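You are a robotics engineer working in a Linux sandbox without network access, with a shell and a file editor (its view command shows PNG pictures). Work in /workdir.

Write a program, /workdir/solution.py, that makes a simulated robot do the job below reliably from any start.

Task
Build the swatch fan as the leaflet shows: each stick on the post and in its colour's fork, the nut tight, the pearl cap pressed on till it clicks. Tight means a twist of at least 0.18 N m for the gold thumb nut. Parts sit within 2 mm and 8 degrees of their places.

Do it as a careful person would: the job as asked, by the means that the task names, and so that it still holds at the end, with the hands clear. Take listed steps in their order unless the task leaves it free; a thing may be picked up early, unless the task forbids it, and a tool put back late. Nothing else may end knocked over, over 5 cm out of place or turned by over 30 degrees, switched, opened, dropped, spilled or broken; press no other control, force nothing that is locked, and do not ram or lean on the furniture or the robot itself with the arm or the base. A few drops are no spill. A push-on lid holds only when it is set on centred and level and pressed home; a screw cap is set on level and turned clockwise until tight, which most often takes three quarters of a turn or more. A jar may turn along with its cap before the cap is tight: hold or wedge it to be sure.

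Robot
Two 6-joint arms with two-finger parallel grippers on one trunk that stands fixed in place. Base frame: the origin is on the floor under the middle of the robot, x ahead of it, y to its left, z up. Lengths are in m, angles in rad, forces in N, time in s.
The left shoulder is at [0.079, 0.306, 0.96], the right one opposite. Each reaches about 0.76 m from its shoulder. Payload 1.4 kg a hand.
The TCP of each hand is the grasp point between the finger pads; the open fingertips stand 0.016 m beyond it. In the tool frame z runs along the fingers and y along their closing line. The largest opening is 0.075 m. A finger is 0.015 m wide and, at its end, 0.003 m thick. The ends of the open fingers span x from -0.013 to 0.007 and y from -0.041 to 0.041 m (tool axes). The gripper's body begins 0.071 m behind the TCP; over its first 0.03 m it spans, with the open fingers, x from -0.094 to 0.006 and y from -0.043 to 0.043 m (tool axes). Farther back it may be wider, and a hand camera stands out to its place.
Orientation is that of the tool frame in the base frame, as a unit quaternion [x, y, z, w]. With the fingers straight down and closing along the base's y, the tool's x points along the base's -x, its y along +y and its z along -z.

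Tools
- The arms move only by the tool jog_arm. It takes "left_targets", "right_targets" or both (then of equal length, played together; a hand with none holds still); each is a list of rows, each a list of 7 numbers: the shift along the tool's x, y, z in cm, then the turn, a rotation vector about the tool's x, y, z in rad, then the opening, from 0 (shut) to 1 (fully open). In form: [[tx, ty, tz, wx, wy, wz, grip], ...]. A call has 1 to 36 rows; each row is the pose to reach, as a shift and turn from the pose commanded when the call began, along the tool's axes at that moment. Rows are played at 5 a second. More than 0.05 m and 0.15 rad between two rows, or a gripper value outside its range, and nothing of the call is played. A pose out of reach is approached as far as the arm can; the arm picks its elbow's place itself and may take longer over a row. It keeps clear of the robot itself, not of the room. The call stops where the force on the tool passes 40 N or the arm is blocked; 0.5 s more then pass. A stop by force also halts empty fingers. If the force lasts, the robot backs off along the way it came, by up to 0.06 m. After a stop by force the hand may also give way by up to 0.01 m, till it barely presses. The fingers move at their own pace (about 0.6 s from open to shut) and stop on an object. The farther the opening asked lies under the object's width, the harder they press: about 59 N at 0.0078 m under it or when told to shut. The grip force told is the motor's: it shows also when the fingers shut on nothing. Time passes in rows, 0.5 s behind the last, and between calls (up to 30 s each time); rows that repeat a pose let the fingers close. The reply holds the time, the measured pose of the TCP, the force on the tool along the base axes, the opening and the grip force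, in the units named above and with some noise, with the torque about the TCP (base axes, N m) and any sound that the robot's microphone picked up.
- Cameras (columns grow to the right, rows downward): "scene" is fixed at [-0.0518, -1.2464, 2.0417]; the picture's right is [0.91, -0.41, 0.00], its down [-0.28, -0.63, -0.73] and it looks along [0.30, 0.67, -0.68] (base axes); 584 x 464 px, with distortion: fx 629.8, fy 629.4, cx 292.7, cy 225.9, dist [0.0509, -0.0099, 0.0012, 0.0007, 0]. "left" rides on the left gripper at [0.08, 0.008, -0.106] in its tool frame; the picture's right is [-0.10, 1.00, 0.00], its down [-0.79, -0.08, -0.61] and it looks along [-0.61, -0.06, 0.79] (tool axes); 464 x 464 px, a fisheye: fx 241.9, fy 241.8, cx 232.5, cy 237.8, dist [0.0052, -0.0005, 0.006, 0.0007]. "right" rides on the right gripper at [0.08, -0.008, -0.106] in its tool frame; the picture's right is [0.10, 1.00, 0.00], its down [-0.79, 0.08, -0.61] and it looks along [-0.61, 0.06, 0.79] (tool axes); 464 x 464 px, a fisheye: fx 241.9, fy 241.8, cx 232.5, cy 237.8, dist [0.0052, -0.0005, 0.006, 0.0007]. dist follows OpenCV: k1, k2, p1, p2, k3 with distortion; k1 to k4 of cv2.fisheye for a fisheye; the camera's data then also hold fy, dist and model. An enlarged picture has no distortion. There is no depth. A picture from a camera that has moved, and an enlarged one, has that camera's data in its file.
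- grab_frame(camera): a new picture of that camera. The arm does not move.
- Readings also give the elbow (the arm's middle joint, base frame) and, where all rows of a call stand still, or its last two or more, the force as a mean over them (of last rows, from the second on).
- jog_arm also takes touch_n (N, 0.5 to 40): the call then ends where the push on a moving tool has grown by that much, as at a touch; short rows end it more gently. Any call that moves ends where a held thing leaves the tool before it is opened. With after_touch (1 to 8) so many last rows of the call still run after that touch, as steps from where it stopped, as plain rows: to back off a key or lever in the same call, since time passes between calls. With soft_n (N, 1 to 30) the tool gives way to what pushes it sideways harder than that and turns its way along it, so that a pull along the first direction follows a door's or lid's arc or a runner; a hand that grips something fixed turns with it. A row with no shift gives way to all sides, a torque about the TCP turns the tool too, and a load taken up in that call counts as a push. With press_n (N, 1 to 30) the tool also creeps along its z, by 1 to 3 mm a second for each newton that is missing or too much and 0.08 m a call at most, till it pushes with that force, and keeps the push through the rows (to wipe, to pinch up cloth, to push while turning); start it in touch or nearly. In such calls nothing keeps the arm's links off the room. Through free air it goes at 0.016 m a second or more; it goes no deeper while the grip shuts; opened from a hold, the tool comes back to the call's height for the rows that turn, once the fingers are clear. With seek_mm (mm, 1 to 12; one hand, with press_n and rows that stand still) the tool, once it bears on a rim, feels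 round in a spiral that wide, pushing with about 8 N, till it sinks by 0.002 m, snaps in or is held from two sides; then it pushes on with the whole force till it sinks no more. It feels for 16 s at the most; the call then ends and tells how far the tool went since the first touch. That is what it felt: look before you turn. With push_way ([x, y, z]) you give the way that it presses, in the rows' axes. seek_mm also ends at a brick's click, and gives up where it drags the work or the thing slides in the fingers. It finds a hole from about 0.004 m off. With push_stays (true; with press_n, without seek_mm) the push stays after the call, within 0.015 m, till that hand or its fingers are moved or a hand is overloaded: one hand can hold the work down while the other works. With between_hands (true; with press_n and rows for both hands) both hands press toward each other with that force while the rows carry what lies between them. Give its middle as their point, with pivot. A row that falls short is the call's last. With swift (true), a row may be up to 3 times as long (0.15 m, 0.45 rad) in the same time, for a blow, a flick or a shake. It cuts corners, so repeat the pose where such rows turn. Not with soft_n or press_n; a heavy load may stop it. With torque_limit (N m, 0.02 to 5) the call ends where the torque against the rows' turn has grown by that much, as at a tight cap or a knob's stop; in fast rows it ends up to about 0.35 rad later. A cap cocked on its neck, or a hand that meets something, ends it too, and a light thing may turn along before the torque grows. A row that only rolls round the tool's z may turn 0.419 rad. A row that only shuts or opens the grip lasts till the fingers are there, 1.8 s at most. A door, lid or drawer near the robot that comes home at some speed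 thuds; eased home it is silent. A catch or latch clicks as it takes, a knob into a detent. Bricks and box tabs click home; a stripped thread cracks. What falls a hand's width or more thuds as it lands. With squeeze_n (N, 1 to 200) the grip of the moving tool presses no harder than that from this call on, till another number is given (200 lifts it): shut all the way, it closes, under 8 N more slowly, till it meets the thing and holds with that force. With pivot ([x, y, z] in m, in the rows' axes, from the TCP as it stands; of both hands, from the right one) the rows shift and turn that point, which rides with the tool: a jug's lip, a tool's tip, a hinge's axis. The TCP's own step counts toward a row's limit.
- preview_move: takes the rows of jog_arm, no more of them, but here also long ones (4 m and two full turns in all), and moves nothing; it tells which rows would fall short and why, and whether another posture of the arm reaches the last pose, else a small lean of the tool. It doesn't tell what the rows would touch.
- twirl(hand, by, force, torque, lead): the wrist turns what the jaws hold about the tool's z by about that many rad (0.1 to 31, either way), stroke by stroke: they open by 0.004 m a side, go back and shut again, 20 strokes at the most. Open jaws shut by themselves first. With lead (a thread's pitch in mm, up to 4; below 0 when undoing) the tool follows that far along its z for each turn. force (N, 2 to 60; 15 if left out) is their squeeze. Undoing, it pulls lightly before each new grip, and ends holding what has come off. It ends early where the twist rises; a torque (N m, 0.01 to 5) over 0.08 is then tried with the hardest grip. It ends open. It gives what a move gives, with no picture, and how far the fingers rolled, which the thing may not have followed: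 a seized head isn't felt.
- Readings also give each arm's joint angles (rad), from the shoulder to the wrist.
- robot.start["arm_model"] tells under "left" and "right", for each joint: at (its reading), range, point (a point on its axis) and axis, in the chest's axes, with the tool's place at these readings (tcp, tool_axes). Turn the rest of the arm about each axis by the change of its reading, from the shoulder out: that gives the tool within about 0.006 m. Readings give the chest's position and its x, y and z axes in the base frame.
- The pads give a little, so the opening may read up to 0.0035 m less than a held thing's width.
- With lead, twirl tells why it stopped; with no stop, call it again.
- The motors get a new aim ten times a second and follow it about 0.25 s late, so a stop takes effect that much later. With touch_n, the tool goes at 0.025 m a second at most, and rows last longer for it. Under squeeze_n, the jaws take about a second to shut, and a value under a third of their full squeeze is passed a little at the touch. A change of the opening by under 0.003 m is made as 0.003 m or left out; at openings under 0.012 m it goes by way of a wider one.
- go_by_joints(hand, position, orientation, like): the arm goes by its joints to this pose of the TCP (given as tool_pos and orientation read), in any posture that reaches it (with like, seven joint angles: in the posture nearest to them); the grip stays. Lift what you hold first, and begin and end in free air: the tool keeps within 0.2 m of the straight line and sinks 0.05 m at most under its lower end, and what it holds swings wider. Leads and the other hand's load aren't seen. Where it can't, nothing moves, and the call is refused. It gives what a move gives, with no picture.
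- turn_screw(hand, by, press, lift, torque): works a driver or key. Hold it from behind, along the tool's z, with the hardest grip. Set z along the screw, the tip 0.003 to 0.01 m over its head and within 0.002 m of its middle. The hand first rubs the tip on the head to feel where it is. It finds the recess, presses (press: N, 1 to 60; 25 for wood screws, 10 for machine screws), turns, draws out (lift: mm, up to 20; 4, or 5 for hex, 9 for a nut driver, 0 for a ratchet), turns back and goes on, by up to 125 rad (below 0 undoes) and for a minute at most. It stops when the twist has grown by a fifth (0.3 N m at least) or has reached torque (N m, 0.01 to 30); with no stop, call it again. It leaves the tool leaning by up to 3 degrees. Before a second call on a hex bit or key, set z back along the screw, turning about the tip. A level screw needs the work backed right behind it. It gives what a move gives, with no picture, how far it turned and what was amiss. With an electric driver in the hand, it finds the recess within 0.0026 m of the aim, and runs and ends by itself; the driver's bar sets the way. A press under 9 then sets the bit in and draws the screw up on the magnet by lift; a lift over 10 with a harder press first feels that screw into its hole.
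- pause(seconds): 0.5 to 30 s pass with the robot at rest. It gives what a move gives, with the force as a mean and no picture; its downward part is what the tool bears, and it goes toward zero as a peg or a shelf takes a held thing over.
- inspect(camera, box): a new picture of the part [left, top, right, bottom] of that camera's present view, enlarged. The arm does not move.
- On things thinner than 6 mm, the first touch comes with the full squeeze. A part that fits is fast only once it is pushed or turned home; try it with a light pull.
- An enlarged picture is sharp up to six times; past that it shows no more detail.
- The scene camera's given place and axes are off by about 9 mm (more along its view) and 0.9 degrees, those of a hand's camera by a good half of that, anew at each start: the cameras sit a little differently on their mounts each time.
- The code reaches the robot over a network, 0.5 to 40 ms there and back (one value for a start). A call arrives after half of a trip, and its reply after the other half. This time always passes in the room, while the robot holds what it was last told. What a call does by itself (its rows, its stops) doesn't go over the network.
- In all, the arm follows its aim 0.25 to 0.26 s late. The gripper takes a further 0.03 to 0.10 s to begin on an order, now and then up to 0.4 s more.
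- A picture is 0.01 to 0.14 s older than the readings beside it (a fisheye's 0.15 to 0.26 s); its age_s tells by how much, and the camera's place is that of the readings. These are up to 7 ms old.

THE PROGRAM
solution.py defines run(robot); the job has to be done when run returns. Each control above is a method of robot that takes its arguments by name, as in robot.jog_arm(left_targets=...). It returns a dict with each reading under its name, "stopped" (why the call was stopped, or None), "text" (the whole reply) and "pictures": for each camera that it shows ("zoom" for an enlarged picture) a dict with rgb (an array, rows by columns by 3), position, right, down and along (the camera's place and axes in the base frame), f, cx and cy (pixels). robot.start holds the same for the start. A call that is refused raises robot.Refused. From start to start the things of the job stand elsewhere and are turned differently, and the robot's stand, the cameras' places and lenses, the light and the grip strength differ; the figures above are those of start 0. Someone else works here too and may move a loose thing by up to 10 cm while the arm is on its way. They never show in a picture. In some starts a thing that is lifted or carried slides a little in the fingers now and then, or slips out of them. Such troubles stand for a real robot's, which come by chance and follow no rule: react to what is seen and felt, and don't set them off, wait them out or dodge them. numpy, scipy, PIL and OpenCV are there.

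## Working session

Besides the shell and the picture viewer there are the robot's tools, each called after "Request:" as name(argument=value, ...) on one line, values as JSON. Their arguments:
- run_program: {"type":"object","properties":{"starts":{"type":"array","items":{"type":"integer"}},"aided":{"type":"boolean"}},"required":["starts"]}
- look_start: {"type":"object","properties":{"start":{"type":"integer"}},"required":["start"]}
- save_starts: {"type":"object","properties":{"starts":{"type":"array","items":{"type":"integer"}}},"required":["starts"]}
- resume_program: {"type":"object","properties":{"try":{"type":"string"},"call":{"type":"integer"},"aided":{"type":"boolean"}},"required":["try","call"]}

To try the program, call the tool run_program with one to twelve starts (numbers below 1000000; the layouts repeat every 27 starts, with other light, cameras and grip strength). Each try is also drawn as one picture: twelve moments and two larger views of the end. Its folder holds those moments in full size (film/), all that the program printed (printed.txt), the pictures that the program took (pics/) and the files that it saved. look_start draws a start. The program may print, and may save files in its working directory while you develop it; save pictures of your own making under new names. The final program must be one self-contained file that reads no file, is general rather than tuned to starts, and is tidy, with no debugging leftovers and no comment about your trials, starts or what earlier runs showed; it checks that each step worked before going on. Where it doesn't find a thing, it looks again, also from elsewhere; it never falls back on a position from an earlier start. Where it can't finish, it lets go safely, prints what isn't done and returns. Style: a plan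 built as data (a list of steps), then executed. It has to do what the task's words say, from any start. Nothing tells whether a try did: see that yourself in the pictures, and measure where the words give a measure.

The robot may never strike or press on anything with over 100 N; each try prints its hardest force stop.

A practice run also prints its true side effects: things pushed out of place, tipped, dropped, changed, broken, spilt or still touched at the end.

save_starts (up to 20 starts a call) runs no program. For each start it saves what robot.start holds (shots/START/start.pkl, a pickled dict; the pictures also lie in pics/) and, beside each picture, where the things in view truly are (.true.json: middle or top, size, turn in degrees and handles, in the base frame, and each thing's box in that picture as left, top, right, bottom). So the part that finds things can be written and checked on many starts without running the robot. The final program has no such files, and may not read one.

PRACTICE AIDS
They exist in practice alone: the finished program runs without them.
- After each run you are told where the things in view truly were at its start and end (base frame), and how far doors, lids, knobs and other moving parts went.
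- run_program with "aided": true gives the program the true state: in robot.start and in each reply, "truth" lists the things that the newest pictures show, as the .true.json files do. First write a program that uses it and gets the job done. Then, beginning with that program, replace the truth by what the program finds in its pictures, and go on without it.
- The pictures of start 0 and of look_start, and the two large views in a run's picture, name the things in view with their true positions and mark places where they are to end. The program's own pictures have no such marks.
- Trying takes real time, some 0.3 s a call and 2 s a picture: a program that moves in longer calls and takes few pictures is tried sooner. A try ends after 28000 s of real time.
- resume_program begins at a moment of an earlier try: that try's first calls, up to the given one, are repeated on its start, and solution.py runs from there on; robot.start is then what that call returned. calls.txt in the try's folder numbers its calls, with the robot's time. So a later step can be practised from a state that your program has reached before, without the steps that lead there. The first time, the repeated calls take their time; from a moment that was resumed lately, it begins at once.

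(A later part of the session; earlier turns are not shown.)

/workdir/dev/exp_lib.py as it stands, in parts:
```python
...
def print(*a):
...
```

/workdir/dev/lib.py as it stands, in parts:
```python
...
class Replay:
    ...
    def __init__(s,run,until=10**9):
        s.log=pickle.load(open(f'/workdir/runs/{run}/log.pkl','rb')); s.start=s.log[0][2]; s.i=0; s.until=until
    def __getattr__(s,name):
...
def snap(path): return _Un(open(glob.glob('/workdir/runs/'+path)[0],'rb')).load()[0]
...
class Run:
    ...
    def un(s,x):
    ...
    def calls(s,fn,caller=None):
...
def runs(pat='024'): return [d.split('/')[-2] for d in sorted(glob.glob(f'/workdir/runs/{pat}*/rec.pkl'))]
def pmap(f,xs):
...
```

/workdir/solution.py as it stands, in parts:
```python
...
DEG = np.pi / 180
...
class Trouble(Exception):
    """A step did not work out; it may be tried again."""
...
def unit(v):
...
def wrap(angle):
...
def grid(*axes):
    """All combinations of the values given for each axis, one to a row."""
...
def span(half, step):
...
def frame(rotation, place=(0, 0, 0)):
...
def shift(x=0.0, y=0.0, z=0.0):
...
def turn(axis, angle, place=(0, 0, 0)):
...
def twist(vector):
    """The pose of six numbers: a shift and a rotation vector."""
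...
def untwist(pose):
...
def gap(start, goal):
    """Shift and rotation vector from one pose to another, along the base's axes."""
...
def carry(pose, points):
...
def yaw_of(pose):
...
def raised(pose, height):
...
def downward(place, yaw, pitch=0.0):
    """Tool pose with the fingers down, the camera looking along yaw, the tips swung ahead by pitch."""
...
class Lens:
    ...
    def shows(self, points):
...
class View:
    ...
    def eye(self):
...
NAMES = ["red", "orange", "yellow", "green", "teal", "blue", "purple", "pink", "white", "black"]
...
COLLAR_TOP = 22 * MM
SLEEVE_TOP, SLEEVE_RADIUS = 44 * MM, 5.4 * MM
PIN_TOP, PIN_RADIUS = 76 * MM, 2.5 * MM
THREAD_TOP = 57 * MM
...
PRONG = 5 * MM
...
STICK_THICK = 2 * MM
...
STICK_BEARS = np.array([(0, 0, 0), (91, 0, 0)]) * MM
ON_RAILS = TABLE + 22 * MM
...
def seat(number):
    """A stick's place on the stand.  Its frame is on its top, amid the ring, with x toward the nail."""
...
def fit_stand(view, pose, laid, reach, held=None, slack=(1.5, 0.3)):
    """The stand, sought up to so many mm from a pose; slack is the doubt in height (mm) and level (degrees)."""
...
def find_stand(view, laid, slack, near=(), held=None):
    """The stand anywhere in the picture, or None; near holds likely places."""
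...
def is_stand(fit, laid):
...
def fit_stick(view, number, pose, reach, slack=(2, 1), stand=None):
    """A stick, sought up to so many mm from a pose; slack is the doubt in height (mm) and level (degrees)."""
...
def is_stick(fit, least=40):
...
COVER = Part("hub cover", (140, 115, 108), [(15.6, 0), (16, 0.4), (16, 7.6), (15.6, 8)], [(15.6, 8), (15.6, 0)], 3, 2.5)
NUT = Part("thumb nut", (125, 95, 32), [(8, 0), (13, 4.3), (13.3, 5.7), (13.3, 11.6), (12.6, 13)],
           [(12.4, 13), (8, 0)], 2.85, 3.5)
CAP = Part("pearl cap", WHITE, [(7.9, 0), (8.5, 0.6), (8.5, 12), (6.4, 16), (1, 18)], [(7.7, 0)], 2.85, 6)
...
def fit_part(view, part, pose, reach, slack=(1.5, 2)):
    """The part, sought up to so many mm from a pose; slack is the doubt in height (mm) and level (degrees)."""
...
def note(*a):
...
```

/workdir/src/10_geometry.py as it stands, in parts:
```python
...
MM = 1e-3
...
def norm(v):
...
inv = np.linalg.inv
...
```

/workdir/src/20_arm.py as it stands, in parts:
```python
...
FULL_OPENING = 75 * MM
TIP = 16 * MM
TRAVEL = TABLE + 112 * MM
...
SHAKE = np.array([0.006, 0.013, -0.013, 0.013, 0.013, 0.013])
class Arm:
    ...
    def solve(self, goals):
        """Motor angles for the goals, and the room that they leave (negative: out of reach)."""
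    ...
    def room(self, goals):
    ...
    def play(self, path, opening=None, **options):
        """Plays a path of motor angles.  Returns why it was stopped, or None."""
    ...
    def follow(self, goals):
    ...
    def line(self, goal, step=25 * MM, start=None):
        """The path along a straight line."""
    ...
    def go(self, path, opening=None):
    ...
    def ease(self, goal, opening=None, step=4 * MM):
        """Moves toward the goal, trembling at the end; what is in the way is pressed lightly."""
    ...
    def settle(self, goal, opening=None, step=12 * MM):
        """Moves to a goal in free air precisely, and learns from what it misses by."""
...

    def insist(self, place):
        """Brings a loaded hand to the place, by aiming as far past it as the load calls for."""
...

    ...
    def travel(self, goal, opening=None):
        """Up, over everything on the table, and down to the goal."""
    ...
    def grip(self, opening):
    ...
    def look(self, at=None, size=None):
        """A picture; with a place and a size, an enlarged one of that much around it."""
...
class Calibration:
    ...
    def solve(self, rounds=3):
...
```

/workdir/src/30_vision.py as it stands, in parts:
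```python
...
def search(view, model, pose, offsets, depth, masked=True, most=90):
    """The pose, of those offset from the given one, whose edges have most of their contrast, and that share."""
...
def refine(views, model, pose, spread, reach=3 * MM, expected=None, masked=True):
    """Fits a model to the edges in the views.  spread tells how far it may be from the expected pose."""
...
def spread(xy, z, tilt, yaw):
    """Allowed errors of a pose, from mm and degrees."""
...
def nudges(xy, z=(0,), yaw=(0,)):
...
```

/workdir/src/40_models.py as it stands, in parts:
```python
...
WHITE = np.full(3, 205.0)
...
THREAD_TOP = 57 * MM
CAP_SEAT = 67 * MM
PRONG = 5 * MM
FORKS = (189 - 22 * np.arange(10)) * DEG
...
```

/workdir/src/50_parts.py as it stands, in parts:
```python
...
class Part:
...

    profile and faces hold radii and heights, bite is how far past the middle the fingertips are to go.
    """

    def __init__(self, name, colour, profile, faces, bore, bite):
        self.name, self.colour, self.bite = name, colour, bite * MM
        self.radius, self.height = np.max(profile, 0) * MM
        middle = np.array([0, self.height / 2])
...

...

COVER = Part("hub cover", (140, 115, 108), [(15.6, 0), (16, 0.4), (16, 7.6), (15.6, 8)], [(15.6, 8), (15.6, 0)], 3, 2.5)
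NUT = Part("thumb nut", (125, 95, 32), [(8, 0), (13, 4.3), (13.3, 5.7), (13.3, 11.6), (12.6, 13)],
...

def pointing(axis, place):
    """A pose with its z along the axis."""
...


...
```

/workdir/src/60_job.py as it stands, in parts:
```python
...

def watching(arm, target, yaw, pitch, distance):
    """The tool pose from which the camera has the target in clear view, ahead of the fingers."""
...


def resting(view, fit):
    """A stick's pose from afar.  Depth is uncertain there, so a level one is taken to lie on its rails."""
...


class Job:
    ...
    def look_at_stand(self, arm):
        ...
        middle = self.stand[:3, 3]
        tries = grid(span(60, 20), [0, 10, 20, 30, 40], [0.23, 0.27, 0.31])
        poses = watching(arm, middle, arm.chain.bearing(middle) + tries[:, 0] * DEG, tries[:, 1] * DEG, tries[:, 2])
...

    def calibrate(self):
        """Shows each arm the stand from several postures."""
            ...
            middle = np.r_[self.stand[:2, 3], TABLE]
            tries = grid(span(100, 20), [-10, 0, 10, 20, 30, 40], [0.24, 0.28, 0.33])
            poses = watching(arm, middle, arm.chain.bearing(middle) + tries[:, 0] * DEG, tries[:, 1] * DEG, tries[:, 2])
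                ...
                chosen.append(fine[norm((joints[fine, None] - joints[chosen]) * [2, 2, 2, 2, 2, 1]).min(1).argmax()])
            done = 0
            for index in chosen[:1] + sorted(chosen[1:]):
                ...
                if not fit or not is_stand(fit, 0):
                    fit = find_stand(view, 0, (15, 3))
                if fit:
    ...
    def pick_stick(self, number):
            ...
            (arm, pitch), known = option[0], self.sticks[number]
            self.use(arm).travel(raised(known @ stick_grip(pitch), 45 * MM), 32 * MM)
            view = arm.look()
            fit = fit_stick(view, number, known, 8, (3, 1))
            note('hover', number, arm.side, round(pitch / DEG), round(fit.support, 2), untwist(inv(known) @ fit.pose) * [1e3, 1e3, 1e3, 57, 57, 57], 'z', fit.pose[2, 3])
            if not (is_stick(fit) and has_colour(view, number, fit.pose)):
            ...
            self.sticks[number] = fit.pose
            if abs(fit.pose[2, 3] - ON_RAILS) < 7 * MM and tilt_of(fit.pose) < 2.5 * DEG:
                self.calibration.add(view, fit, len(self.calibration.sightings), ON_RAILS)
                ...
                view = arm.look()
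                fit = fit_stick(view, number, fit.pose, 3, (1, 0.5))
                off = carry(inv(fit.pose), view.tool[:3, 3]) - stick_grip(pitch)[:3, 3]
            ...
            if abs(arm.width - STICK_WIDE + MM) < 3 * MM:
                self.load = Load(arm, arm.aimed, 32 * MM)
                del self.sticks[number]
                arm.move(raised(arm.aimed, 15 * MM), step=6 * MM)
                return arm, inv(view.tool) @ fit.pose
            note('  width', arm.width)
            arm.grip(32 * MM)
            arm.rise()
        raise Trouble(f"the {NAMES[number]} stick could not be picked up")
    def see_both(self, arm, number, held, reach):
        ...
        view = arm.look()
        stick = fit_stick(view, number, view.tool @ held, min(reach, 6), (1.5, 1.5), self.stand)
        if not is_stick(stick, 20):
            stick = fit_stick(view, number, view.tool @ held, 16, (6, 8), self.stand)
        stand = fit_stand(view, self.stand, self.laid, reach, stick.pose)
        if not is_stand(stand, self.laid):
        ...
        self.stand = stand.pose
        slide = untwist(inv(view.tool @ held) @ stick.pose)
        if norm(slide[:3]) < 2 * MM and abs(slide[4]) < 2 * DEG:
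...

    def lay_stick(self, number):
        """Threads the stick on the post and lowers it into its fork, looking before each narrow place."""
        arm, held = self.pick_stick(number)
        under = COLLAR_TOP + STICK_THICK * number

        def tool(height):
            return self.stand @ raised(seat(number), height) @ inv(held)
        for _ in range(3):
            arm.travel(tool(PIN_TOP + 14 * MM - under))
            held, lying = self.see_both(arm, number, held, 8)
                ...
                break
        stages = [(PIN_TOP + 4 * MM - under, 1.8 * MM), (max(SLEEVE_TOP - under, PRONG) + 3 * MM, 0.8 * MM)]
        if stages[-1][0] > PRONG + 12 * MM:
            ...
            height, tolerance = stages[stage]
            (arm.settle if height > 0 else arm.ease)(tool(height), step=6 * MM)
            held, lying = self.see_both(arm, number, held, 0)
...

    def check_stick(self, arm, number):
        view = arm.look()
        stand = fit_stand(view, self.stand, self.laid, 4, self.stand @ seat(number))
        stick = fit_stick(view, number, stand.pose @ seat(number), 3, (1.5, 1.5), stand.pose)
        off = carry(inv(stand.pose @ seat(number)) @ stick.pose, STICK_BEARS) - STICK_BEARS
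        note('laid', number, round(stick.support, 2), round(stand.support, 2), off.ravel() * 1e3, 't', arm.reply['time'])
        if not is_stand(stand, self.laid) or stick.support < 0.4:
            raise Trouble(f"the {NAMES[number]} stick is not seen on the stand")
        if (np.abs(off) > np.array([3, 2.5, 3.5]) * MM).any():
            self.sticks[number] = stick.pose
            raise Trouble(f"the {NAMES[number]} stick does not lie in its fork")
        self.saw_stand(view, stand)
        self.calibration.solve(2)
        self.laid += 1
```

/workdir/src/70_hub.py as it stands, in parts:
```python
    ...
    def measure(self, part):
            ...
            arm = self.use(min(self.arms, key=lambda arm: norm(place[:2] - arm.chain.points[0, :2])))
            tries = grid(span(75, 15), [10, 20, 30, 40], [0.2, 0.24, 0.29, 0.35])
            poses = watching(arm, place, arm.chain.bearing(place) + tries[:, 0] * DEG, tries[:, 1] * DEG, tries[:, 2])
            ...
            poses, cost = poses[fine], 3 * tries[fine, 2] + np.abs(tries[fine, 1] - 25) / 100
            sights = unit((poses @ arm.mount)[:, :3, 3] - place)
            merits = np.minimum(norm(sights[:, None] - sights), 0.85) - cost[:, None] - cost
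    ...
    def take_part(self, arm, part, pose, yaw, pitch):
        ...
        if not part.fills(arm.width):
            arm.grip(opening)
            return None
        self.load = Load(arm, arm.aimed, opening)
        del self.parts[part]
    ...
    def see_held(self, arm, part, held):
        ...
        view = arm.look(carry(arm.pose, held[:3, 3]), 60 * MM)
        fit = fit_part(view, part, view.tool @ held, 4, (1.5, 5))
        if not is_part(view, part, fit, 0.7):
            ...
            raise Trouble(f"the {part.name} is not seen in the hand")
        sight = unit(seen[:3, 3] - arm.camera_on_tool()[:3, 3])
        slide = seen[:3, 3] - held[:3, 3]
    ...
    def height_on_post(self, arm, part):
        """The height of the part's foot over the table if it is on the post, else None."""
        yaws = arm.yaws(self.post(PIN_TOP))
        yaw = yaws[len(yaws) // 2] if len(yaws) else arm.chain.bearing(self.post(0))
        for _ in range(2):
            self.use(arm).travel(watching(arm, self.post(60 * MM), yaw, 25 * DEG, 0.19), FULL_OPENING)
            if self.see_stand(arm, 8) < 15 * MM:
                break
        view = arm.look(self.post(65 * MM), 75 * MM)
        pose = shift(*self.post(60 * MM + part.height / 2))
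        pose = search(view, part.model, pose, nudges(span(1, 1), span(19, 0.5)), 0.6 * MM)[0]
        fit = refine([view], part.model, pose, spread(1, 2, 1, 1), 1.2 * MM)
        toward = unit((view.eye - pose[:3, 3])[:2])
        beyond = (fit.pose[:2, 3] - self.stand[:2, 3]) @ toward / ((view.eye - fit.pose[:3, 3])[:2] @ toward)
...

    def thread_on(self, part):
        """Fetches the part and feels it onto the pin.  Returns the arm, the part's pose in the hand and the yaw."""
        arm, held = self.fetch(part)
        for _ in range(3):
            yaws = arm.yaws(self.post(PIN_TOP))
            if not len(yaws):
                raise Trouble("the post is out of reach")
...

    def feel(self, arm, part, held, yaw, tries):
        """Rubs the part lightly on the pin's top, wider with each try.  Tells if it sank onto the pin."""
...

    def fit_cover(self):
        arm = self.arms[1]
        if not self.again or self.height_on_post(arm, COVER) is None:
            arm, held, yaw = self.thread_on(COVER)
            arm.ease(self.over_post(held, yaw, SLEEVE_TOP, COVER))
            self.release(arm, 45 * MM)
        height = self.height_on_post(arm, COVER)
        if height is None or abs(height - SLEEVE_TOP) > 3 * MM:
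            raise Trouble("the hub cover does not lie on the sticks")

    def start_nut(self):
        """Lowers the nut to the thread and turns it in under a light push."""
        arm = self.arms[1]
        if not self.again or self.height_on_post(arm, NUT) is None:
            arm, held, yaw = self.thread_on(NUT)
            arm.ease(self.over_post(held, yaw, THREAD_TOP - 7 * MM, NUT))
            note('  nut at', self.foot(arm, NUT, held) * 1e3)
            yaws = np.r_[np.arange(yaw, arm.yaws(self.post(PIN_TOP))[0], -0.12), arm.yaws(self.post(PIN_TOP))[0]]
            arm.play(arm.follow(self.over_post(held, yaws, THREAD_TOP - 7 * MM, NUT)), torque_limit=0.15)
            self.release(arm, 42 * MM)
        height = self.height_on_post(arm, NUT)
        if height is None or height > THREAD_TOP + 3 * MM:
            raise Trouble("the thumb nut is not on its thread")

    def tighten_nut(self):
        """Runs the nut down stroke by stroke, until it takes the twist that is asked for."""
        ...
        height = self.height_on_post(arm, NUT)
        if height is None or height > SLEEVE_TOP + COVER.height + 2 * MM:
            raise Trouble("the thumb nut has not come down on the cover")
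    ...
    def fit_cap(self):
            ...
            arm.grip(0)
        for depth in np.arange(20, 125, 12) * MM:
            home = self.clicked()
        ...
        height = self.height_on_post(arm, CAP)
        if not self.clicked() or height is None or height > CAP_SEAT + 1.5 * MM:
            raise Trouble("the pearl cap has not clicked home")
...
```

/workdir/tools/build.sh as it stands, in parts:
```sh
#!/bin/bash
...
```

```bash
cd /workdir/dev; export OMP_NUM_THREADS=1 OPENBLAS_NUM_THREADS=1; cat > c11.py <<'E'
from lib import *
def work(name):
    R=Run(name); out=[]
    for e in R.calls('fit_part','see_held'):
        v,part,pose=R.un(e['args'])[:3]; old=R.un(e['res'])
        near=refine([v],part.model,pose,spread(1.5,1.5,1.5,1),1.2*MM)
        wide,=find_part([v],part,[pose[:3,3]],7)
        def d(f):
            s=inv(v.tool)@f.pose; h=inv(v.tool)@pose
            return f'q{quality(v,part,f):.2f} m{merit(v,part,f):3.0f} {((s-h)[:3,3]*1e3).round(1)} {np.degrees(np.arccos(np.clip(s[:3,2]@h[:3,2],-1,1))):3.0f}'
        dev=max(norm((f.pose-near.pose)[:3,3])/MM/1.5+np.degrees(norm((f.pose-near.pose)[:3,2]))/4 for f in(old,wide))
        out.append((dev>1.3 or quality(v,part,near)<.7 or norm((pose-near.pose)[:3,3])>2.5*MM,f'{v.tag} {part.name[-3:]} {e["caller2"][:5]} near {d(near)} | old {d(old)} | wide {d(wide)}'))
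    return out
if __name__=='__main__':
    D=sum(pmap(work,runs()),[]); print(len(D))
    for s,t in D:
        if s: print(' '.join(t.split()))
E
time python3 c11.py
```

```text
107
28:176 nut threa near q0.87 m 22 [-0.1 -0.1 0.2] 0 | old q0.88 m 23 [-0.1 -0.1 0.2] 1 | wide q0.98 m 29 [-1.1 0.1 1.5] 1
28:200 cap threa near q0.96 m 11 [-0.2 0.2 0.2] 0 | old q0.96 m 11 [-0.2 0.2 0.2] 0 | wide q0.63 m 8 [ 2.3 -0.1 0.8] 172
28:205 cap threa near q1.00 m 12 [-0.3 0.2 -0. ] 0 | old q1.00 m 12 [-0.4 0.2 0.1] 0 | wide q0.97 m 13 [ 1.7 0.1 -0.6] 17
32:198 nut fetch near q0.81 m 18 [-0.4 0.1 0.3] 1 | old q0.79 m 16 [-0.4 0. 0.2] 1 | wide q0.92 m 21 [-1.1 0.8 4.1] 166
32:225 cap fetch near q0.96 m 10 [-0.1 0.3 0.7] 0 | old q1.00 m 12 [0.2 0.2 0.3] 2 | wide q0.96 m 13 [ 4.8 -0.1 -5.9] 13
32:226 cap threa near q0.91 m 9 [-0.3 -0.2 0.8] 1 | old q0.86 m 8 [ 0.5 -0.4 -0.2] 2 | wide q0.96 m 10 [-1.4 0.1 2.4] 3
32:231 cap threa near q0.96 m 10 [ 0. 0.1 -0.1] 0 | old q0.96 m 10 [ 0. 0.1 -0. ] 0 | wide q1.00 m 12 [ 1.2 -0.1 -1.7] 3
38:178 nut fetch near q0.87 m 22 [-0.5 0. 0.6] 1 | old q0.87 m 22 [-0.4 0. 0.6] 1 | wide q0.96 m 27 [-1.9 0.2 2.4] 1
38:208 cap fetch near q1.00 m 12 [-0.5 0.1 1.1] 1 | old q1.00 m 12 [-0.1 0.1 0.5] 2 | wide q0.88 m 13 [ 4.3 -0.3 -2. ] 61
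38:215 cap fetch near q0.60 m 2 [-0.4 0.3 0.3] 0 | old q0.66 m 4 [-0.4 0.3 0.4] 1 | wide q0.73 m 5 [ 0.5 0.5 -0.9] 6
38:216 cap threa near q0.96 m 11 [ 0.4 -0.3 -0.3] 0 | old q0.48 m -0 [ 2.5 1.4 -0.4] 1 | wide q0.63 m 4 [ 4.4 2.1 -2.2] 16
38:219 cap threa near q0.54 m 1 [ 0.1 0.3 -0.2] 0 | old q0.65 m 6 [ 2.5 -0.8 -0.5] 1 | wide q0.53 m 2 [-3.2 -2.2 0.6] 135
38:230 cap fetch near q0.96 m 10 [-0.5 0.3 0.6] 0 | old q0.96 m 10 [-0.4 0.2 0.4] 1 | wide q0.55 m 3 [-0. 0.3 -0.4] 117
38:231 cap threa near q1.00 m 12 [-0.4 0.1 0.6] 0 | old q1.00 m 12 [-0.2 0. 0.3] 1 | wide q0.67 m 5 [ 3.4 1.1 -0.9] 15
38:234 cap threa near q0.96 m 10 [-0.6 0. 0.5] 0 | old q1.00 m 11 [-0.4 -0. 0.3] 2 | wide q1.00 m 12 [ 1.3 -0.1 -2. ] 6
39:195 ver threa near q0.96 m 30 [-1.8 0.4 2.1] 2 | old q0.96 m 30 [-1.9 0.4 2.2] 2 | wide q0.96 m 30 [-2.2 0.5 2.6] 1
39:198 ver threa near q0.95 m 28 [-1.6 -0.1 2.2] 1 | old q0.94 m 28 [-1.6 -0.1 2.3] 1 | wide q0.98 m 31 [-2. -0.1 2.9] 1
39:235 ver fetch near q0.98 m 31 [-1.4 0.4 2.1] 2 | old q1.00 m 32 [-1.3 0.4 2.1] 2 | wide q1.00 m 32 [-1.6 0.4 2.6] 2
39:236 ver threa near q0.95 m 29 [-1.7 -0. 2. ] 1 | old q0.95 m 29 [-1.7 0. 2.1] 2 | wide q0.95 m 29 [-2.1 0.1 2.7] 2
39:248 ver fetch near q0.98 m 31 [-1.4 0.7 2. ] 2 | old q0.99 m 32 [-1.3 0.7 2. ] 2 | wide q0.99 m 32 [-1.6 0.7 2.4] 2
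39:252 ver threa near q1.00 m 31 [-1.4 -0.2 2.1] 1 | old q1.00 m 31 [-1.4 -0.2 2.1] 2 | wide q1.00 m 32 [-1.7 -0.2 2.6] 2
41:147 nut fetch near q0.69 m 11 [-0.1 0.1 0.4] 0 | old q0.72 m 13 [-0.5 0. 0.8] 1 | wide q0.74 m 15 [-0.2 0.1 0.5] 0
41:148 nut threa near q0.96 m 28 [0.1 0.1 0.1] 0 | old q0.96 m 28 [0.1 0.1 0.2] 0 | wide q0.97 m 28 [-0.6 -0. 1. ] 2
41:151 nut threa near q0.99 m 30 [-0.1 -0.1 0.2] 0 | old q0.96 m 28 [ 0.2 -0.2 -0.1] 0 | wide q0.89 m 23 [-1.3 0. 1.9] 1
41:170 cap fetch near q0.50 m 0 [0.9 1.2 0.6] 1 | old q0.65 m 10 [1.1 0.9 0.5] 6 | wide q0.97 m 30 [0.1 0.4 2.3] 12
41:175 cap fetch near q0.17 m-19 [ 0.1 -1. 0.2] 0 | old q0.95 m 28 [1.2 0.4 0.5] 11 | wide q0.96 m 29 [1.3 0.3 0.4] 12
41:183 cap fetch near q0.49 m -0 [0.2 0.3 0.4] 0 | old q0.61 m 3 [0.1 0.2 0.3] 2 | wide q0.65 m 3 [ 2.3 0.1 -2.7] 11
41:188 cap fetch near q1.00 m 12 [ 0.6 -0.3 -0.5] 1 | old q0.19 m-11 [4.4 2.3 0.1] 1 | wide q0.26 m -9 [ 6.8 -1.6 1.4] 20
41:198 cap fetch near q1.00 m 11 [-0.3 -0. 0.2] 0 | old q0.13 m-12 [ 5.3 -0.5 -0. ] 1 | wide q0.23 m-10 [ 7.5 -1.5 1.2] 19
41:208 cap fetch near q1.00 m 12 [-0.1 -0.1 0.2] 0 | old q0.21 m-12 [ 5.8 2.1 -0.1] 0 | wide q0.14 m-12 [ 4.3 -0.7 2.2] 6
41:225 cap fetch near q1.00 m 12 [-0.2 0.1 0.4] 0 | old q0.26 m -8 [3.9 2.7 0.1] 1 | wide q0.29 m -8 [5.9 1.8 3.3] 21
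47:214 cap threa near q0.95 m 11 [ 0.4 -0. -0.2] 0 | old q0.96 m 11 [ 0.3 -0. -0.2] 1 | wide q0.96 m 12 [-0.3 0. 0.8] 3
47:219 cap threa near q0.96 m 11 [ 0.2 -0.3 0.2] 0 | old q0.96 m 11 [ 0.3 -0.4 0.1] 0 | wide q1.00 m 12 [ 1.1 -0.4 -1. ] 3
47:221 cap threa near q0.94 m 11 [ 0. 0.1 -0.1] 0 | old q0.94 m 11 [-0.1 0.1 0. ] 0 | wide q1.00 m 12 [ 1.5 -0. -2.1] 4
48:160 nut fetch near q0.90 m 24 [-0.9 -0.3 0.8] 0 | old q0.88 m 23 [-0.9 -0.2 0.9] 1 | wide q0.91 m 22 [-1.8 0.8 4.1] 167
48:169 nut threa near q0.88 m 23 [-0.1 -0. 0.5] 0 | old q0.86 m 22 [-0.1 -0. 0.4] 0 | wide q0.94 m 27 [-1.2 0.2 2.1] 1
48:187 cap fetch near q0.96 m 11 [-0.6 -0.1 0.9] 1 | old q1.00 m 12 [-0.3 -0.1 0.5] 2 | wide q0.94 m 13 [ 2.8 -0.4 -0.2] 57
48:191 cap threa near q1.00 m 12 [-1. 0.1 0.6] 1 | old q1.00 m 12 [-0.8 0.1 0.4] 2 | wide q0.74 m 8 [ 4.4 -0.8 -3.2] 26
48:193 cap threa near q1.00 m 12 [ 0.3 0.1 -0.1] 0 | old q1.00 m 12 [0.2 0.1 0. ] 1 | wide q0.63 m 10 [11.3 -0.1 -3. ] 91
real	1m22.434s
user	2m28.930s
sys	0m8.016s
```

```bash
cd /workdir; grep -n -B12 -A14 "left the tool" runs/024_start32/out.txt | cut -c1-230; echo; grep -n -B6 -A6 "left the tool" runs/024_start47/out.txt | cut -c1-230; grep -h "TROUBLE" runs/024_*/out.txt | sed 's/.*TROUBLE//' | sort | uniq -c
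```

```text
215-[422/142]   spot hub cover [ 501. -158.  750.] 0.5995 0.8498 True
216-[426/144]   measured hub cover [ 498.11 -157.8   748.93] tilt [19, 20] [np.float64(0.92), np.float64(0.85)]
217-[426/144]   grip right yaw 76 pitch 0 cost 0.8976 footing [0.35] headroom 0.04743
218-[428/145]   at part 0.9907 [ -2.7   -0.26 -34.22] depth -1.026
219-[430/146]   at part 0.979 [-3.47 -1.27 -2.05] depth -0.997
220-[432/147]   at part 0.9613 [-3.14 -1.05 -2.8 ] depth -0.871
221-[434/148]   at part 0.9797 [-2.35 -0.84 -2.1 ] depth -0.7956
222-[439/150]   measured hub cover [ 498.41 -158.7   749.65] tilt [19, 20] [np.float64(0.95), np.float64(0.85)]
223-[439/150]   grip right yaw 276 pitch 0 cost 1.657 footing [0.44] headroom 0.06515
224-[441/151]   at part 0.9343 [ -0.29  -1.72 -34.63] depth -1.71
225-[443/152]   at part 0.8379 [0.82 1.14 0.49] depth -1.803
226-[444/152]   width 0.0308
227:[445/152]    >> jog_arm stopped in row 5 (right hand): the held thing left the tool; the commanded pose is now the measured one stopped in row 5 (right hand): the held thing left the tool; the commanded pose is now the measure
228:[446/152] TROUBLE the right arm was stopped: stopped in row 5 (right hand): the held thing left the tool; the commanded pose is now the measured one
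229-[451/153] TROUBLE the right arm does not reach there
230-[457/155]     stand 0.86 [449.52   4.93 739.94] -31.9
231-[458/156]   on post hub cover 0.1363 height 62.06 [-0.55 -0.78 62.44] 0.02963
232-[461/158]   spot hub cover [ 499. -160.  750.] 0.6241 0.8596 True
233-[465/160]   measured hub cover [ 495.21 -157.54  749.52] tilt [19, 19] [np.float64(0.9), np.float64(0.83)]
234-[465/160]   grip right yaw 76 pitch 0 cost 0.8418 footing [0.33] headroom 0.04802
235-[467/161]   at part 0.9872 [  0.34  -1.15 -33.59] depth -1.687
236-[469/162]   at part 0.979 [-0.94 -1.64 -1.72] depth -1.542
237-[471/163]   at part 0.9703 [-1.19 -1.63 -1.47] depth -1.721
238-[473/164]   at part 0.979 [-1.18 -1.42 -1.53] depth -1.428
239-[474/164]   width 0.0308
240-[476/165]     held 0.9884 [ 0.7   0.31 15.95] [-0.33  0.11 -0.94] was [ 1.68  0.   15.03]
241-[476/165]   stand up at [ 401.35 -399.13  759.27] pitch 20 tilt 3.147 cost -0.1009 headroom 0.06845
242-[486/167]   measured hub cover [ 405.99 -399.85  744.56] tilt [1, 2] [np.float64(0.93), np.float64(0.92)]

254-[482/169]   measured thumb nut [ 489.86 -327.4   753.6 ] tilt [2, 1] [np.float64(0.85), np.float64(0.96)]
255-[482/169]   grip right yaw -70 pitch 0 cost 0.7151 footing [0.32] headroom 0.0761
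256-[484/170]   at part 0.8972 [ -1.19   0.57 -34.2 ] depth -0.4952
257-[486/171]   at part 0.9346 [-2.51  1.65 -2.2 ] depth -0.9088
258-[488/172]   at part 0.9489 [-0.01  0.09  0.53] depth -0.8014
259-[489/172]   width 0.0248
260:[490/172]    >> jog_arm stopped in row 5 (right hand): the held thing left the tool; the commanded pose is now the measured one stopped in row 5 (right hand): the held thing left the tool; the commanded pose is now the measure
261:[491/172] TROUBLE the right arm was stopped: stopped in row 5 (right hand): the held thing left the tool; the commanded pose is now the measured one
262-[498/174]     stand 0.92 [399.62 -33.95 740.92] -75.89
263-[499/175]   on post thumb nut 0.3049 height 43.11 [-1.18 -0.88 45.12] 0.254
264-[502/177]   spot thumb nut [ 493.  -326.   752.5] 0.979 0.9443 True
265-[506/179]   measured thumb nut [ 488.5  -328.34  753.55] tilt [2, 1] [np.float64(0.9), np.float64(0.9)]
266-[506/179]   grip right yaw -63 pitch 0 cost 0.7444 footing [0.33] headroom 0.07605
267-[508/180]   at part 0.8934 [ -0.39  -0.15 -35.52] depth -0.7499
      2  the green stick is not seen in the hand
      4  the orange stick could not be picked up
      1  the pearl cap has turned in the fingers
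      4  the pearl cap is not seen in the hand
      1  the right arm does not reach there
      2  the right arm was stopped: stopped in row 5 (right hand): the held thing left the tool; the commanded pose is now the measured one
      3  the right camera does not show the stand
      5  the stand is not where it was
      2  the teal stick could not be picked up
      1  the teal stick is not seen on the stand
      1  the teal stick is nowhere to be seen
      2  the white stick does not go down into its fork
     15  the white stick is not seen in the hand
```

```bash
cd /workdir; export OMP_NUM_THREADS=1 OPENBLAS_NUM_THREADS=1; python3 - <<'E'
from tools.ed import sub
sub('20_arm.py',[('    def insist(','''    def rub(self, goal, way):
        """Moves to the goal and to and fro along the way, so that a ring that bears on a rim slips over it."""
        swings = np.array([0.5, 1, 1, 0.5, 0, -0.5, -1, -1, -0.5, 0])
        path = self.follow(frame(np.eye(3), np.outer(swings, way)) @ goal)
        self.go(self.line(goal, 3 * MM) + [joints + SHAKE * (-1) ** k / 2 for k, joints in enumerate(path)] + path[-1:])

    def insist(''')])
sub('60_job.py',[
(('def watching(','def resting('),'''def viewpoints(arm, target, yaws, pitches, distances, room=0.05):
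    """The tool poses within reach from which the camera has the target in clear view, and their settings."""
    settings = grid(yaws, np.multiply(pitches, DEG), distances)
    sight = arm.mount[:3, 3] + np.outer(settings[:, 2], [-0.2, 0, 0.98])
    poses = downward(target, settings[:, 0], settings[:, 1]) @ frame(np.eye(3), -sight)
    fine = (arm.room(poses) > room) & (poses[:, 2, 3] > TRAVEL)
    return poses[fine], settings[fine]


def nearest_first(arm, poses):
    return poses[np.argsort(gap(arm.pose, poses) ** 2 @ [30, 30, 100, 1, 1, 1])] if len(poses) else poses


def gripped(pose):
    """A stick's pose in the hand after the fingers have closed and lined it up."""
    along = unit(pose[:3, 0] * [1, 0, 1])
    axes = np.array([along, [0, 1, 0], np.cross(along, [0, 1, 0])]).T
    return frame(axes, carry(pose, STICK_HELD) * [1, 0, 1]) @ shift(*-STICK_HELD)


'''),
(('        tries = grid(span(60, 20), [0, 10, 20, 30, 40], [0.23','    def calibrate'),'''        yaws = arm.chain.bearing(middle) + span(60, 20) * DEG
        for pose in nearest_first(arm, viewpoints(arm, middle, yaws, range(0, 41, 10), [0.23, 0.27, 0.31])[0])[:1]:
            self.use(arm).travel(pose)
        self.seek_stand((4, 1), [arm.look()])

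'''),
(('            tries = grid(span(100, 20), [-10','            done = 0'),'''            yaws = arm.chain.bearing(middle) + span(100, 20) * DEG
            poses = viewpoints(arm, middle, yaws, range(-10, 41, 10), [0.24, 0.28, 0.33], 0.15)[0]
            backs = carry(poses, [(-0.1, 0, -0.08)])[:, 0]
            poses = poses[(poses[:, 2, 3] > TRAVEL + 25 * MM) & (backs[:, 0] < middle[0] + 0.07)]
            if not len(poses):
                raise Trouble(f"the {arm.side} arm cannot get a view of the stand")
            joints = arm.solve(poses)[0]
            chosen = [norm(joints - arm.joints).argmin()]
            while len(chosen) < 7:
                chosen.append(norm((joints[:, None] - joints[chosen]) * [2, 2, 2, 2, 2, 1]).min(1).argmax())
'''),
('fit = find_stand(view, 0, (15, 3))','fit = find_stand(view, 0, (15, 3), [expected[:2, 3]])'),
('''            self.use(arm).travel(raised(known @ stick_grip(pitch), 45 * MM), 32 * MM)
            view = arm.look()
            fit = fit_stick(view, number, known, 8, (3, 1))
''','''            under = self.stand if norm(gap(self.stand, known)[:2]) < 15 * MM else None
            opening = 32 * MM if under is None else 20 * MM
            self.use(arm).travel(raised(known @ stick_grip(pitch), 45 * MM), opening)
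            view = arm.look()
            fit = fit_stick(view, number, known, 8, (3, 1), under)
'''),
('if abs(fit.pose[2, 3] - ON_RAILS) < 7 * MM and','if under is None and abs(fit.pose[2, 3] - ON_RAILS) < 7 * MM and'),
('fit = fit_stick(view, number, fit.pose, 3, (1, 0.5))','fit = fit_stick(view, number, fit.pose, 3, (1, 0.5), under)'),
('self.load = Load(arm, arm.aimed, 32 * MM)','self.load = Load(arm, arm.aimed, opening)'),
('return arm, inv(view.tool) @ fit.pose','return arm, gripped(inv(view.tool) @ fit.pose)'),
('''            arm.grip(32 * MM)
''','''            arm.grip(opening)
'''),
(('        stick = fit_stick(view, number, view.tool @ held, min(reach','        stand = fit_stand(view, self.stand, self.laid, reach, stick.pose)'),'''        stick = follow_stick(view, number, view.tool @ held, self.stand)
'''),
('''        if not is_stick(stick, 20):
            raise Trouble(f"the {NAMES[number]} stick is not seen in the hand")''','''        if stick.support < 0.35:
            raise Trouble(f"the {NAMES[number]} stick is not seen in the hand")'''),
(('        slide = untwist(inv(view.tool @ held)','    def lay_stick'),'''        if stick.support > 0.6:
            held = held @ twist(untwist(inv(view.tool @ held) @ stick.pose) * [1, 1, 1, 0, 1, 1])
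        return held, inv(stand.pose @ seat(number)) @ view.tool @ held

'''),
(('        under = COLLAR_TOP + STICK_THICK * number\n','        def tool(height)'),'''        pin, sleeve = np.array([PIN_TOP, SLEEVE_TOP]) - COLLAR_TOP - STICK_THICK * number

'''),
('tool(PIN_TOP + 14 * MM - under)','tool(pin + 14 * MM)'),
(('        stages = [(PIN_TOP + 4','            (arm.settle if height'),'''        stages = [(pin + 4 * MM, 1.8 * MM), (max(sleeve, PRONG) + 3 * MM, 0.8 * MM)]
        stages += [(sleeve - 6 * MM, 3 * MM)] * int(sleeve > PRONG + 12 * MM)
        stages += [(PRONG + 2.5 * MM, 1.0 * MM)] * int(sleeve > PRONG + 4 * MM)
        stages += [(-1.5 * MM, 2 * MM)]
        stage = tries = 0
        for _ in range(24):
            height, tolerance = stages[stage]
            if stage == 2 and not tries:
                arm.rub(tool(sleeve - 2.5 * MM), (4 if self.again else 2.5) * MM * (self.stand @ seat(number))[:3, 0])
'''),
(('    def check_stick',None),'''    def check_stick(self, arm, number):
        """Looks at the laid stick from aside, whence a ring that has caught on the sleeve shows."""
        place, views = self.stand @ seat(number), []
        for side in (55, -55, 80, -80, 40, -40, 0):
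            poses = viewpoints(arm, place[:3, 3], [yaw_of(place) + side * DEG], [10, 20, 30], [0.18])[0]
            views += list(nearest_first(arm, poses)[:1])
        for pose in views[:3]:
            arm.travel(pose)
            view = arm.look()
            stand = fit_stand(view, self.stand, self.laid, 8, place)
            stick = follow_stick(view, number, stand.pose @ seat(number), stand.pose)
            ring, fork = carry(inv(stand.pose @ seat(number)) @ stick.pose, STICK_BEARS) - STICK_BEARS
            note('laid', number, round(stick.support, 2), stick.count, round(stand.support, 2), ring * 1e3, fork * 1e3, 'az', round(wrap(yaw_of(pose) + np.pi - yaw_of(place)) / DEG), 't', arm.reply['time'])
            if is_stand(stand, self.laid) and stick.support > 0.55:
                self.sticks[number] = stick.pose
                if norm(ring) < 2.2 * MM and norm(fork) < 3.2 * MM:
                    self.saw_stand(view, stand)
                    self.calibration.solve(2)
                    self.laid += 1
                    return
        self.sticks.setdefault(number, place)
        raise Trouble(f"the {NAMES[number]} stick is not seen to lie in its fork")
'''),
])
sub('70_hub.py',[
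(('            tries = grid(span(75, 15), [10, 20','            sights = '),'''            yaws = arm.chain.bearing(place) + span(75, 15) * DEG
            poses, settings = viewpoints(arm, place, yaws, [10, 20, 30, 40], [0.2, 0.24, 0.29, 0.35], 0.08)
            if not len(poses):
                raise Trouble(f"the {part.name} is out of reach")
            cost = 3 * settings[:, 2] + 0.6 * np.abs(settings[:, 1] - 25 * DEG)
'''),
(('        fit = fit_part(view, part, view.tool @ held, 4, (1.5, 5))','        sight = unit(seen[:3, 3]'),'''        pose = view.tool @ held
        fit = refine([view], part.model, pose, spread(1.5, 1.5, 1.5, 1), 1.2 * MM)
        if quality(view, part, fit) < 0.7:
            others = [fit_part(view, part, pose, 4, (1.5, 5)), *find_part([view], part, [pose[:3, 3]], 7)]
            fit = max([fit] + [other for other in others if other.pose[:3, 2] @ pose[:3, 2] > 0.6],
                      key=lambda one: quality(view, part, one) + 0.27 * (one is fit))
        seen = inv(view.tool) @ fit.pose
        note('    held', quality(view, part, fit), seen[:3, 3] * 1e3, seen[:3, 2], 'was', held[:3, 3] * 1e3)
        if quality(view, part, fit) < 0.58:
            return held
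'''),
(('        yaws = arm.yaws(self.post(PIN_TOP))\n        yaw = yaws[len(yaws) // 2] if len(yaws) else','            if self.see_stand(arm, 8) < 15 * MM:\n                break\n        view = arm.look(self.post(65'),'''        for _ in range(2):
            target = self.post(60 * MM)
            bearing = arm.chain.bearing(target)
            poses, settings = viewpoints(arm, target, bearing + span(60, 15) * DEG, range(10, 41, 5), [0.19, 0.22, 0.26])
            if not len(poses):
                raise Trouble("the post is out of reach")
            cost = np.abs(settings - [bearing, 25 * DEG, 0.19]) @ [0.3, 1, 5]
            self.use(arm).travel(poses[cost.argmin()], FULL_OPENING)
'''),
('''    def feel(self''','''    def hold_on_post(self, part):
        """Gets the part onto the post and keeps hold of it.  It may be there already from an earlier try."""
        arm = self.arms[1]
        height = self.height_on_post(arm, part) if self.again else None
        if height is None:
            return self.thread_on(part)
        yaw, held = self.yaw_over_post(arm, part), turn("y", np.pi, (0, 0, TIP - part.bite + MM))
        arm.travel(self.over_post(held, yaw, PIN_TOP + 12 * MM, part), 2 * part.radius + 12 * MM)
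        if self.see_stand(arm) > 6 * MM:
            raise Trouble("the stand is not where it was")
        arm.settle(self.over_post(held, yaw, height, part))
        arm.grip(0)
        return arm, held, yaw

    def feel(self'''),
('''    def thread_on(self''','''    def yaw_over_post(self, arm, part):
        """The hand's yaw for fitting a part; the nut needs play to be turned in."""
        yaws = arm.yaws(self.post(PIN_TOP))
        if not len(yaws):
            raise Trouble("the post is out of reach")
        return yaws[len(yaws) * 3 // 4] if part is NUT else yaws[len(yaws) // 2]

    def thread_on(self'''),
('''            yaws = arm.yaws(self.post(PIN_TOP))
            if not len(yaws):
                raise Trouble("the post is out of reach")
            yaw = yaws[len(yaws) * 3 // 4] if part is NUT else yaws[len(yaws) // 2]
''','''            yaw = self.yaw_over_post(arm, part)
'''),
(('    def fit_cover','    def tighten_nut'),'''    def fit_cover(self):
        arm, held, yaw = self.hold_on_post(COVER)
        arm.ease(self.over_post(held, yaw, SLEEVE_TOP, COVER))
        self.release(arm, 45 * MM)
        height = self.height_on_post(arm, COVER)
        if height is None or abs(height - SLEEVE_TOP) > 1.8 * MM:
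            raise Trouble("the hub cover does not lie on the sticks")

    def start_nut(self):
        """Lowers the nut to the thread and turns it in under a light push."""
        arm, held, yaw = self.hold_on_post(NUT)
        arm.ease(self.over_post(held, yaw, THREAD_TOP - 7 * MM, NUT))
        note('  nut at', self.foot(arm, NUT, held) * 1e3)
        last = min(arm.yaws(self.post(PIN_TOP)), default=yaw)
        yaws = np.r_[np.arange(yaw, last, -0.12), last]
        arm.play(arm.follow(self.over_post(held, yaws, THREAD_TOP - 7 * MM, NUT)), torque_limit=0.15)
        self.release(arm, 42 * MM)
        height = self.height_on_post(arm, NUT)
        if height is None or height > THREAD_TOP + 3 * MM:
            raise Trouble("the thumb nut is not on its thread")

'''),
(('        arm = self.arms[1]\n        height = self.height_on_post(arm, CAP) if','        for depth in np.arange(20'),'''        arm, held, yaw = self.hold_on_post(CAP)
'''),
('''        arm, held = self.fetch(part)
''','''        arm, held = self.fetch(part)
        for each in self.arms:
            each.heard = ""
'''),
])
E
tools/build.sh; python3 -m pyflakes solution.py 2>/dev/null | head; grep -n "watching" src/*.py; grep -h "on post" runs/024*/out.txt | awk '{print $4,$5,$6,$8}' | sort | tr '\n' ';'
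```

```text
2200 solution.py
hub cover 0.1363 62.06;hub cover 0.1727 48.51;hub cover 0.1851 51.72;hub cover 0.2082 49.69;hub cover 0.7909 45.57;hub cover 0.8141 45.19;hub cover 0.8553 44.21;hub cover 0.8677 46.1;hub cover 0.8882 44.4;hub cover 0.935 43.77;pearl cap 0.3232 39.5;pearl cap 0.3499 39.14;pearl cap 0.3735 39.36;pearl cap 0.5028 38.97;pearl cap 0.9648 66.81;pearl cap 0.9869 67.47;pearl cap 1 66.37;pearl cap 1 66.99;pearl cap 1 67.2;thumb nut 0.3049 43.11;thumb nut 0.7534 52.13;thumb nut 0.764 52.31;thumb nut 0.766 55.98;thumb nut 0.8008 56.32;thumb nut 0.8012 56.46;thumb nut 0.8106 56.34;thumb nut 0.8286 51.94;thumb nut 0.8297 52.07;thumb nut 0.8308 51.95;thumb nut 0.8359 53.8;thumb nut 0.8442 56.4;thumb nut 0.8537 56.33;thumb nut 0.857 56.2;thumb nut 0.8654 56.74;thumb nut 0.8727 56.58;thumb nut 0.891 56.29;thumb nut 0.8912 56.62;thumb nut 0.9015 56.54;
```

```bash
cd /workdir; python3 - <<'E'
import glob,re,pickle
for d in sorted(glob.glob('runs/024_*')):
    L=None
    for l in open(d+'/out.txt'):
        m=re.match(r'\[(\d+)/\d+\]   on post (\w+ \w+) (\S+) height (\S+)',l)
        if m and float(m[3])>.6:
            L=L or pickle.load(open(d+'/log.pkl','rb')); i=int(m[1])
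            T={t['name']:t for k in(i-1,i) for t in L[k][2].get('truth',[])}
            print(d[-2:],m[2],m[4],'true',[round((t['centre'][2]-.74)*1e3-h,1) for n,t in T.items() for w,h in(('cover',4),('nut',6),('cap',9)) if w in n and w in m[2]],'black',[round(t['centre'][2]*1e3-782,1) for n,t in T.items() if 'black sw' in n],end=' | ')
    print()
E
```

```text
28 hub cover 43.77 true [44.0] black [0.0] | 28 thumb nut 56.2 true [57.0] black [0.0] | 28 thumb nut 56.29 true [57.0] black [0.0] | 28 thumb nut 51.94 true [52.0] black [0.0] | 28 pearl cap 66.99 true [67.0] black [0.0] | 

32 hub cover 45.57 true [44.0] black [0.0] | 32 thumb nut 56.74 true [57.0, 4.0] black [0.0] | 32 thumb nut 55.98 true [57.0, 4.0] black [0.0] | 32 thumb nut 52.07 true [52.0, 4.0] black [0.0] | 32 pearl cap 67.2 true [67.0] black [0.0] | 


38 hub cover 44.21 true [44.0] black [0.0] | 38 thumb nut 56.58 true [57.0, 4.0] black [0.0] | 38 thumb nut 56.46 true [57.0, 4.0] black [0.0] | 38 thumb nut 52.31 true [52.0, 4.0] black [0.0] | 38 pearl cap 66.37 true [67.0] black [0.0] | 


41 hub cover 45.19 true [44.0] black [0.0] | 41 thumb nut 56.33 true [57.0, 4.0] black [0.0] | 41 thumb nut 56.4 true [57.0, 4.0] black [0.0] | 41 thumb nut 52.13 true [52.0, 4.0] black [0.0] | 

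47 hub cover 44.4 true [44.0] black [0.0] | 47 thumb nut 56.34 true [57.0] black [0.0] | 47 thumb nut 56.32 true [57.0] black [0.0] | 47 thumb nut 51.95 true [52.0] black [0.0] | 47 pearl cap 66.81 true [67.0] black [0.0] | 
48 hub cover 46.1 true [46.0] black [2.0] | 48 thumb nut 56.62 true [57.0] black [2.0] | 48 thumb nut 56.54 true [57.0] black [2.0] | 48 thumb nut 53.8 true [54.0] black [4.0] | 48 pearl cap 67.47 true [67.0] black [4.0] | 
```

```bash
cd /workdir; python3 - <<'E'
from tools.ed import sub
sub('50_parts.py',[
('''    profile and faces hold radii and heights, bite is how far past the middle the fingertips are to go.
''','''    profile and faces hold radii and heights, bite is how far past the middle the fingertips are to go,
    and home is the height over the table at which its underside is to end.
'''),
('''faces, bore, bite):
        self.name, self.colour, self.bite = name, colour, bite * MM
''','''faces, bore, bite, home):
        self.name, self.colour, self.bite, self.home = name, colour, bite * MM, home * MM
'''),
(('COVER = Part','def pointing'),'''COVER = Part("hub cover", (140, 115, 108), profile=[(15.6, 0), (16, 0.4), (16, 7.6), (15.6, 8)],
             faces=[(15.6, 8), (15.6, 0)], bore=3, bite=2.5, home=44)
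NUT = Part("thumb nut", (125, 95, 32), profile=[(8, 0), (13, 4.3), (13.3, 5.7), (13.3, 11.6), (12.6, 13)],
           faces=[(12.4, 13), (8, 0)], bore=2.85, bite=3.5, home=52)
CAP = Part("pearl cap", WHITE, profile=[(7.9, 0), (8.5, 0.6), (8.5, 12), (6.4, 16), (1, 18)],
           faces=[(7.7, 0)], bore=2.85, bite=6, home=67)


''')])
sub('40_models.py',[('CAP_SEAT = 67 * MM\n','')])
sub('70_hub.py',[
('''        pose = shift(*self.post(60 * MM + part.height / 2))
        pose = search(view, part.model, pose, nudges(span(1, 1), span(19, 0.5)), 0.6 * MM)[0]
''','''        heights = np.arange(-2, (PIN_TOP - part.home) / MM + 2, 0.5)
        pose = shift(*self.post(part.home + part.height / 2))
        pose = search(view, part.model, pose, nudges(span(1, 1), heights), 0.6 * MM)[0]
'''),
('self.over_post(held, yaw, SLEEVE_TOP, COVER)','self.over_post(held, yaw, COVER.home, COVER)'),
('abs(height - SLEEVE_TOP) > 1.8 * MM','height > COVER.home + 3 * MM'),
('height > SLEEVE_TOP + COVER.height + 2 * MM','height > NUT.home + 1.5 * MM'),
('CAP_SEAT + 1.5','CAP.home + 1.5'),
])
E
tools/build.sh; cd dev; cat > t1.py <<'E'
from lib import *
# dry check of check_stick's viewpoints and rub on snapshots
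import glob
for run in('024_start28','024_start32','024_start47','024_start48'):
    for f in sorted(glob.glob(f'/workdir/runs/{run}/snap_*.pkl'))[4:15:2]:
        job=_=None
        job=snap(f.replace('/workdir/runs/',''))
        n=job.laid-1
        if n<0: continue
        place=job.stand@seat(n); row=[]
        for arm in job.arms:
            row.append([len(viewpoints(arm, place[:3, 3], [yaw_of(place) + side * DEG], [10, 20, 30], [0.18])[0]) for side in (55, -55, 80, -80, 40, -40, 0)])
        print(run,n,round(yaw_of(place)/DEG),[a.parked for a in job.arms],row)
E
python3 t1.py
```

```text
2203 solution.py
024_start28 1 33 [True, False] [[0, 0, 0, 0, 0, 0, 0], [3, 3, 3, 3, 3, 3, 3]]
024_start28 3 -11 [True, False] [[1, 1, 0, 1, 1, 1, 1], [3, 2, 3, 0, 3, 3, 3]]
024_start28 4 34 [False, True] [[0, 1, 0, 1, 0, 1, 1], [3, 3, 3, 3, 3, 3, 3]]
024_start28 6 -9 [False, True] [[2, 2, 0, 2, 2, 2, 2], [3, 2, 3, 0, 3, 3, 3]]
024_start28 8 -53 [True, False] [[3, 3, 3, 3, 3, 3, 3], [3, 0, 3, 0, 3, 0, 3]]
024_start28 9 -75 [True, False] [[3, 3, 3, 2, 3, 3, 3], [3, 0, 3, 0, 3, 0, 1]]
024_start32 1 45 [True, False] [[0, 0, 0, 0, 0, 0, 0], [0, 0, 0, 0, 0, 0, 0]]
024_start32 3 1 [True, False] [[2, 2, 0, 2, 2, 2, 2], [2, 1, 2, 0, 2, 2, 2]]
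024_start32 4 69 [False, True] [[0, 2, 0, 2, 0, 2, 0], [2, 2, 1, 2, 2, 2, 2]]
024_start32 6 25 [False, True] [[1, 2, 0, 2, 2, 2, 2], [3, 2, 3, 1, 2, 2, 2]]
024_start32 8 -19 [True, False] [[3, 3, 2, 3, 2, 2, 2], [2, 1, 2, 0, 2, 1, 2]]
024_start32 9 -41 [True, False] [[2, 3, 3, 3, 2, 2, 2], [2, 0, 2, 0, 2, 0, 2]]
024_start47 1 36 [True, False] [[0, 2, 0, 2, 0, 2, 2], [2, 2, 2, 2, 2, 2, 2]]
024_start47 3 -8 [True, False] [[3, 3, 1, 3, 3, 3, 3], [3, 3, 3, 0, 3, 3, 3]]
024_start47 4 25 [True, False] [[0, 3, 0, 3, 2, 3, 3], [3, 3, 3, 3, 3, 3, 3]]
024_start47 6 -19 [False, True] [[3, 3, 2, 3, 3, 3, 3], [3, 2, 3, 0, 3, 3, 3]]
024_start47 8 -63 [True, False] [[3, 3, 3, 3, 3, 3, 3], [3, 0, 3, 0, 3, 0, 3]]
024_start47 9 -85 [True, False] [[3, 3, 3, 0, 3, 3, 3], [3, 0, 3, 0, 3, 0, 1]]
024_start48 1 -8 [True, False] [[0, 0, 0, 0, 0, 0, 0], [0, 0, 0, 0, 0, 0, 0]]
024_start48 3 -52 [True, False] [[0, 0, 0, 0, 0, 0, 0], [0, 0, 0, 0, 0, 0, 0]]
024_start48 4 22 [True, False] [[0, 1, 0, 1, 0, 1, 1], [0, 0, 0, 0, 0, 0, 0]]
024_start48 6 -22 [False, True] [[2, 2, 1, 2, 2, 2, 2], [1, 0, 1, 0, 1, 1, 1]]
024_start48 8 -66 [True, False] [[2, 2, 2, 2, 2, 2, 2], [2, 0, 2, 0, 2, 0, 2]]
024_start48 9 -88 [True, False] [[2, 3, 2, 1, 2, 3, 3], [3, 0, 3, 0, 3, 0, 0]]
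```

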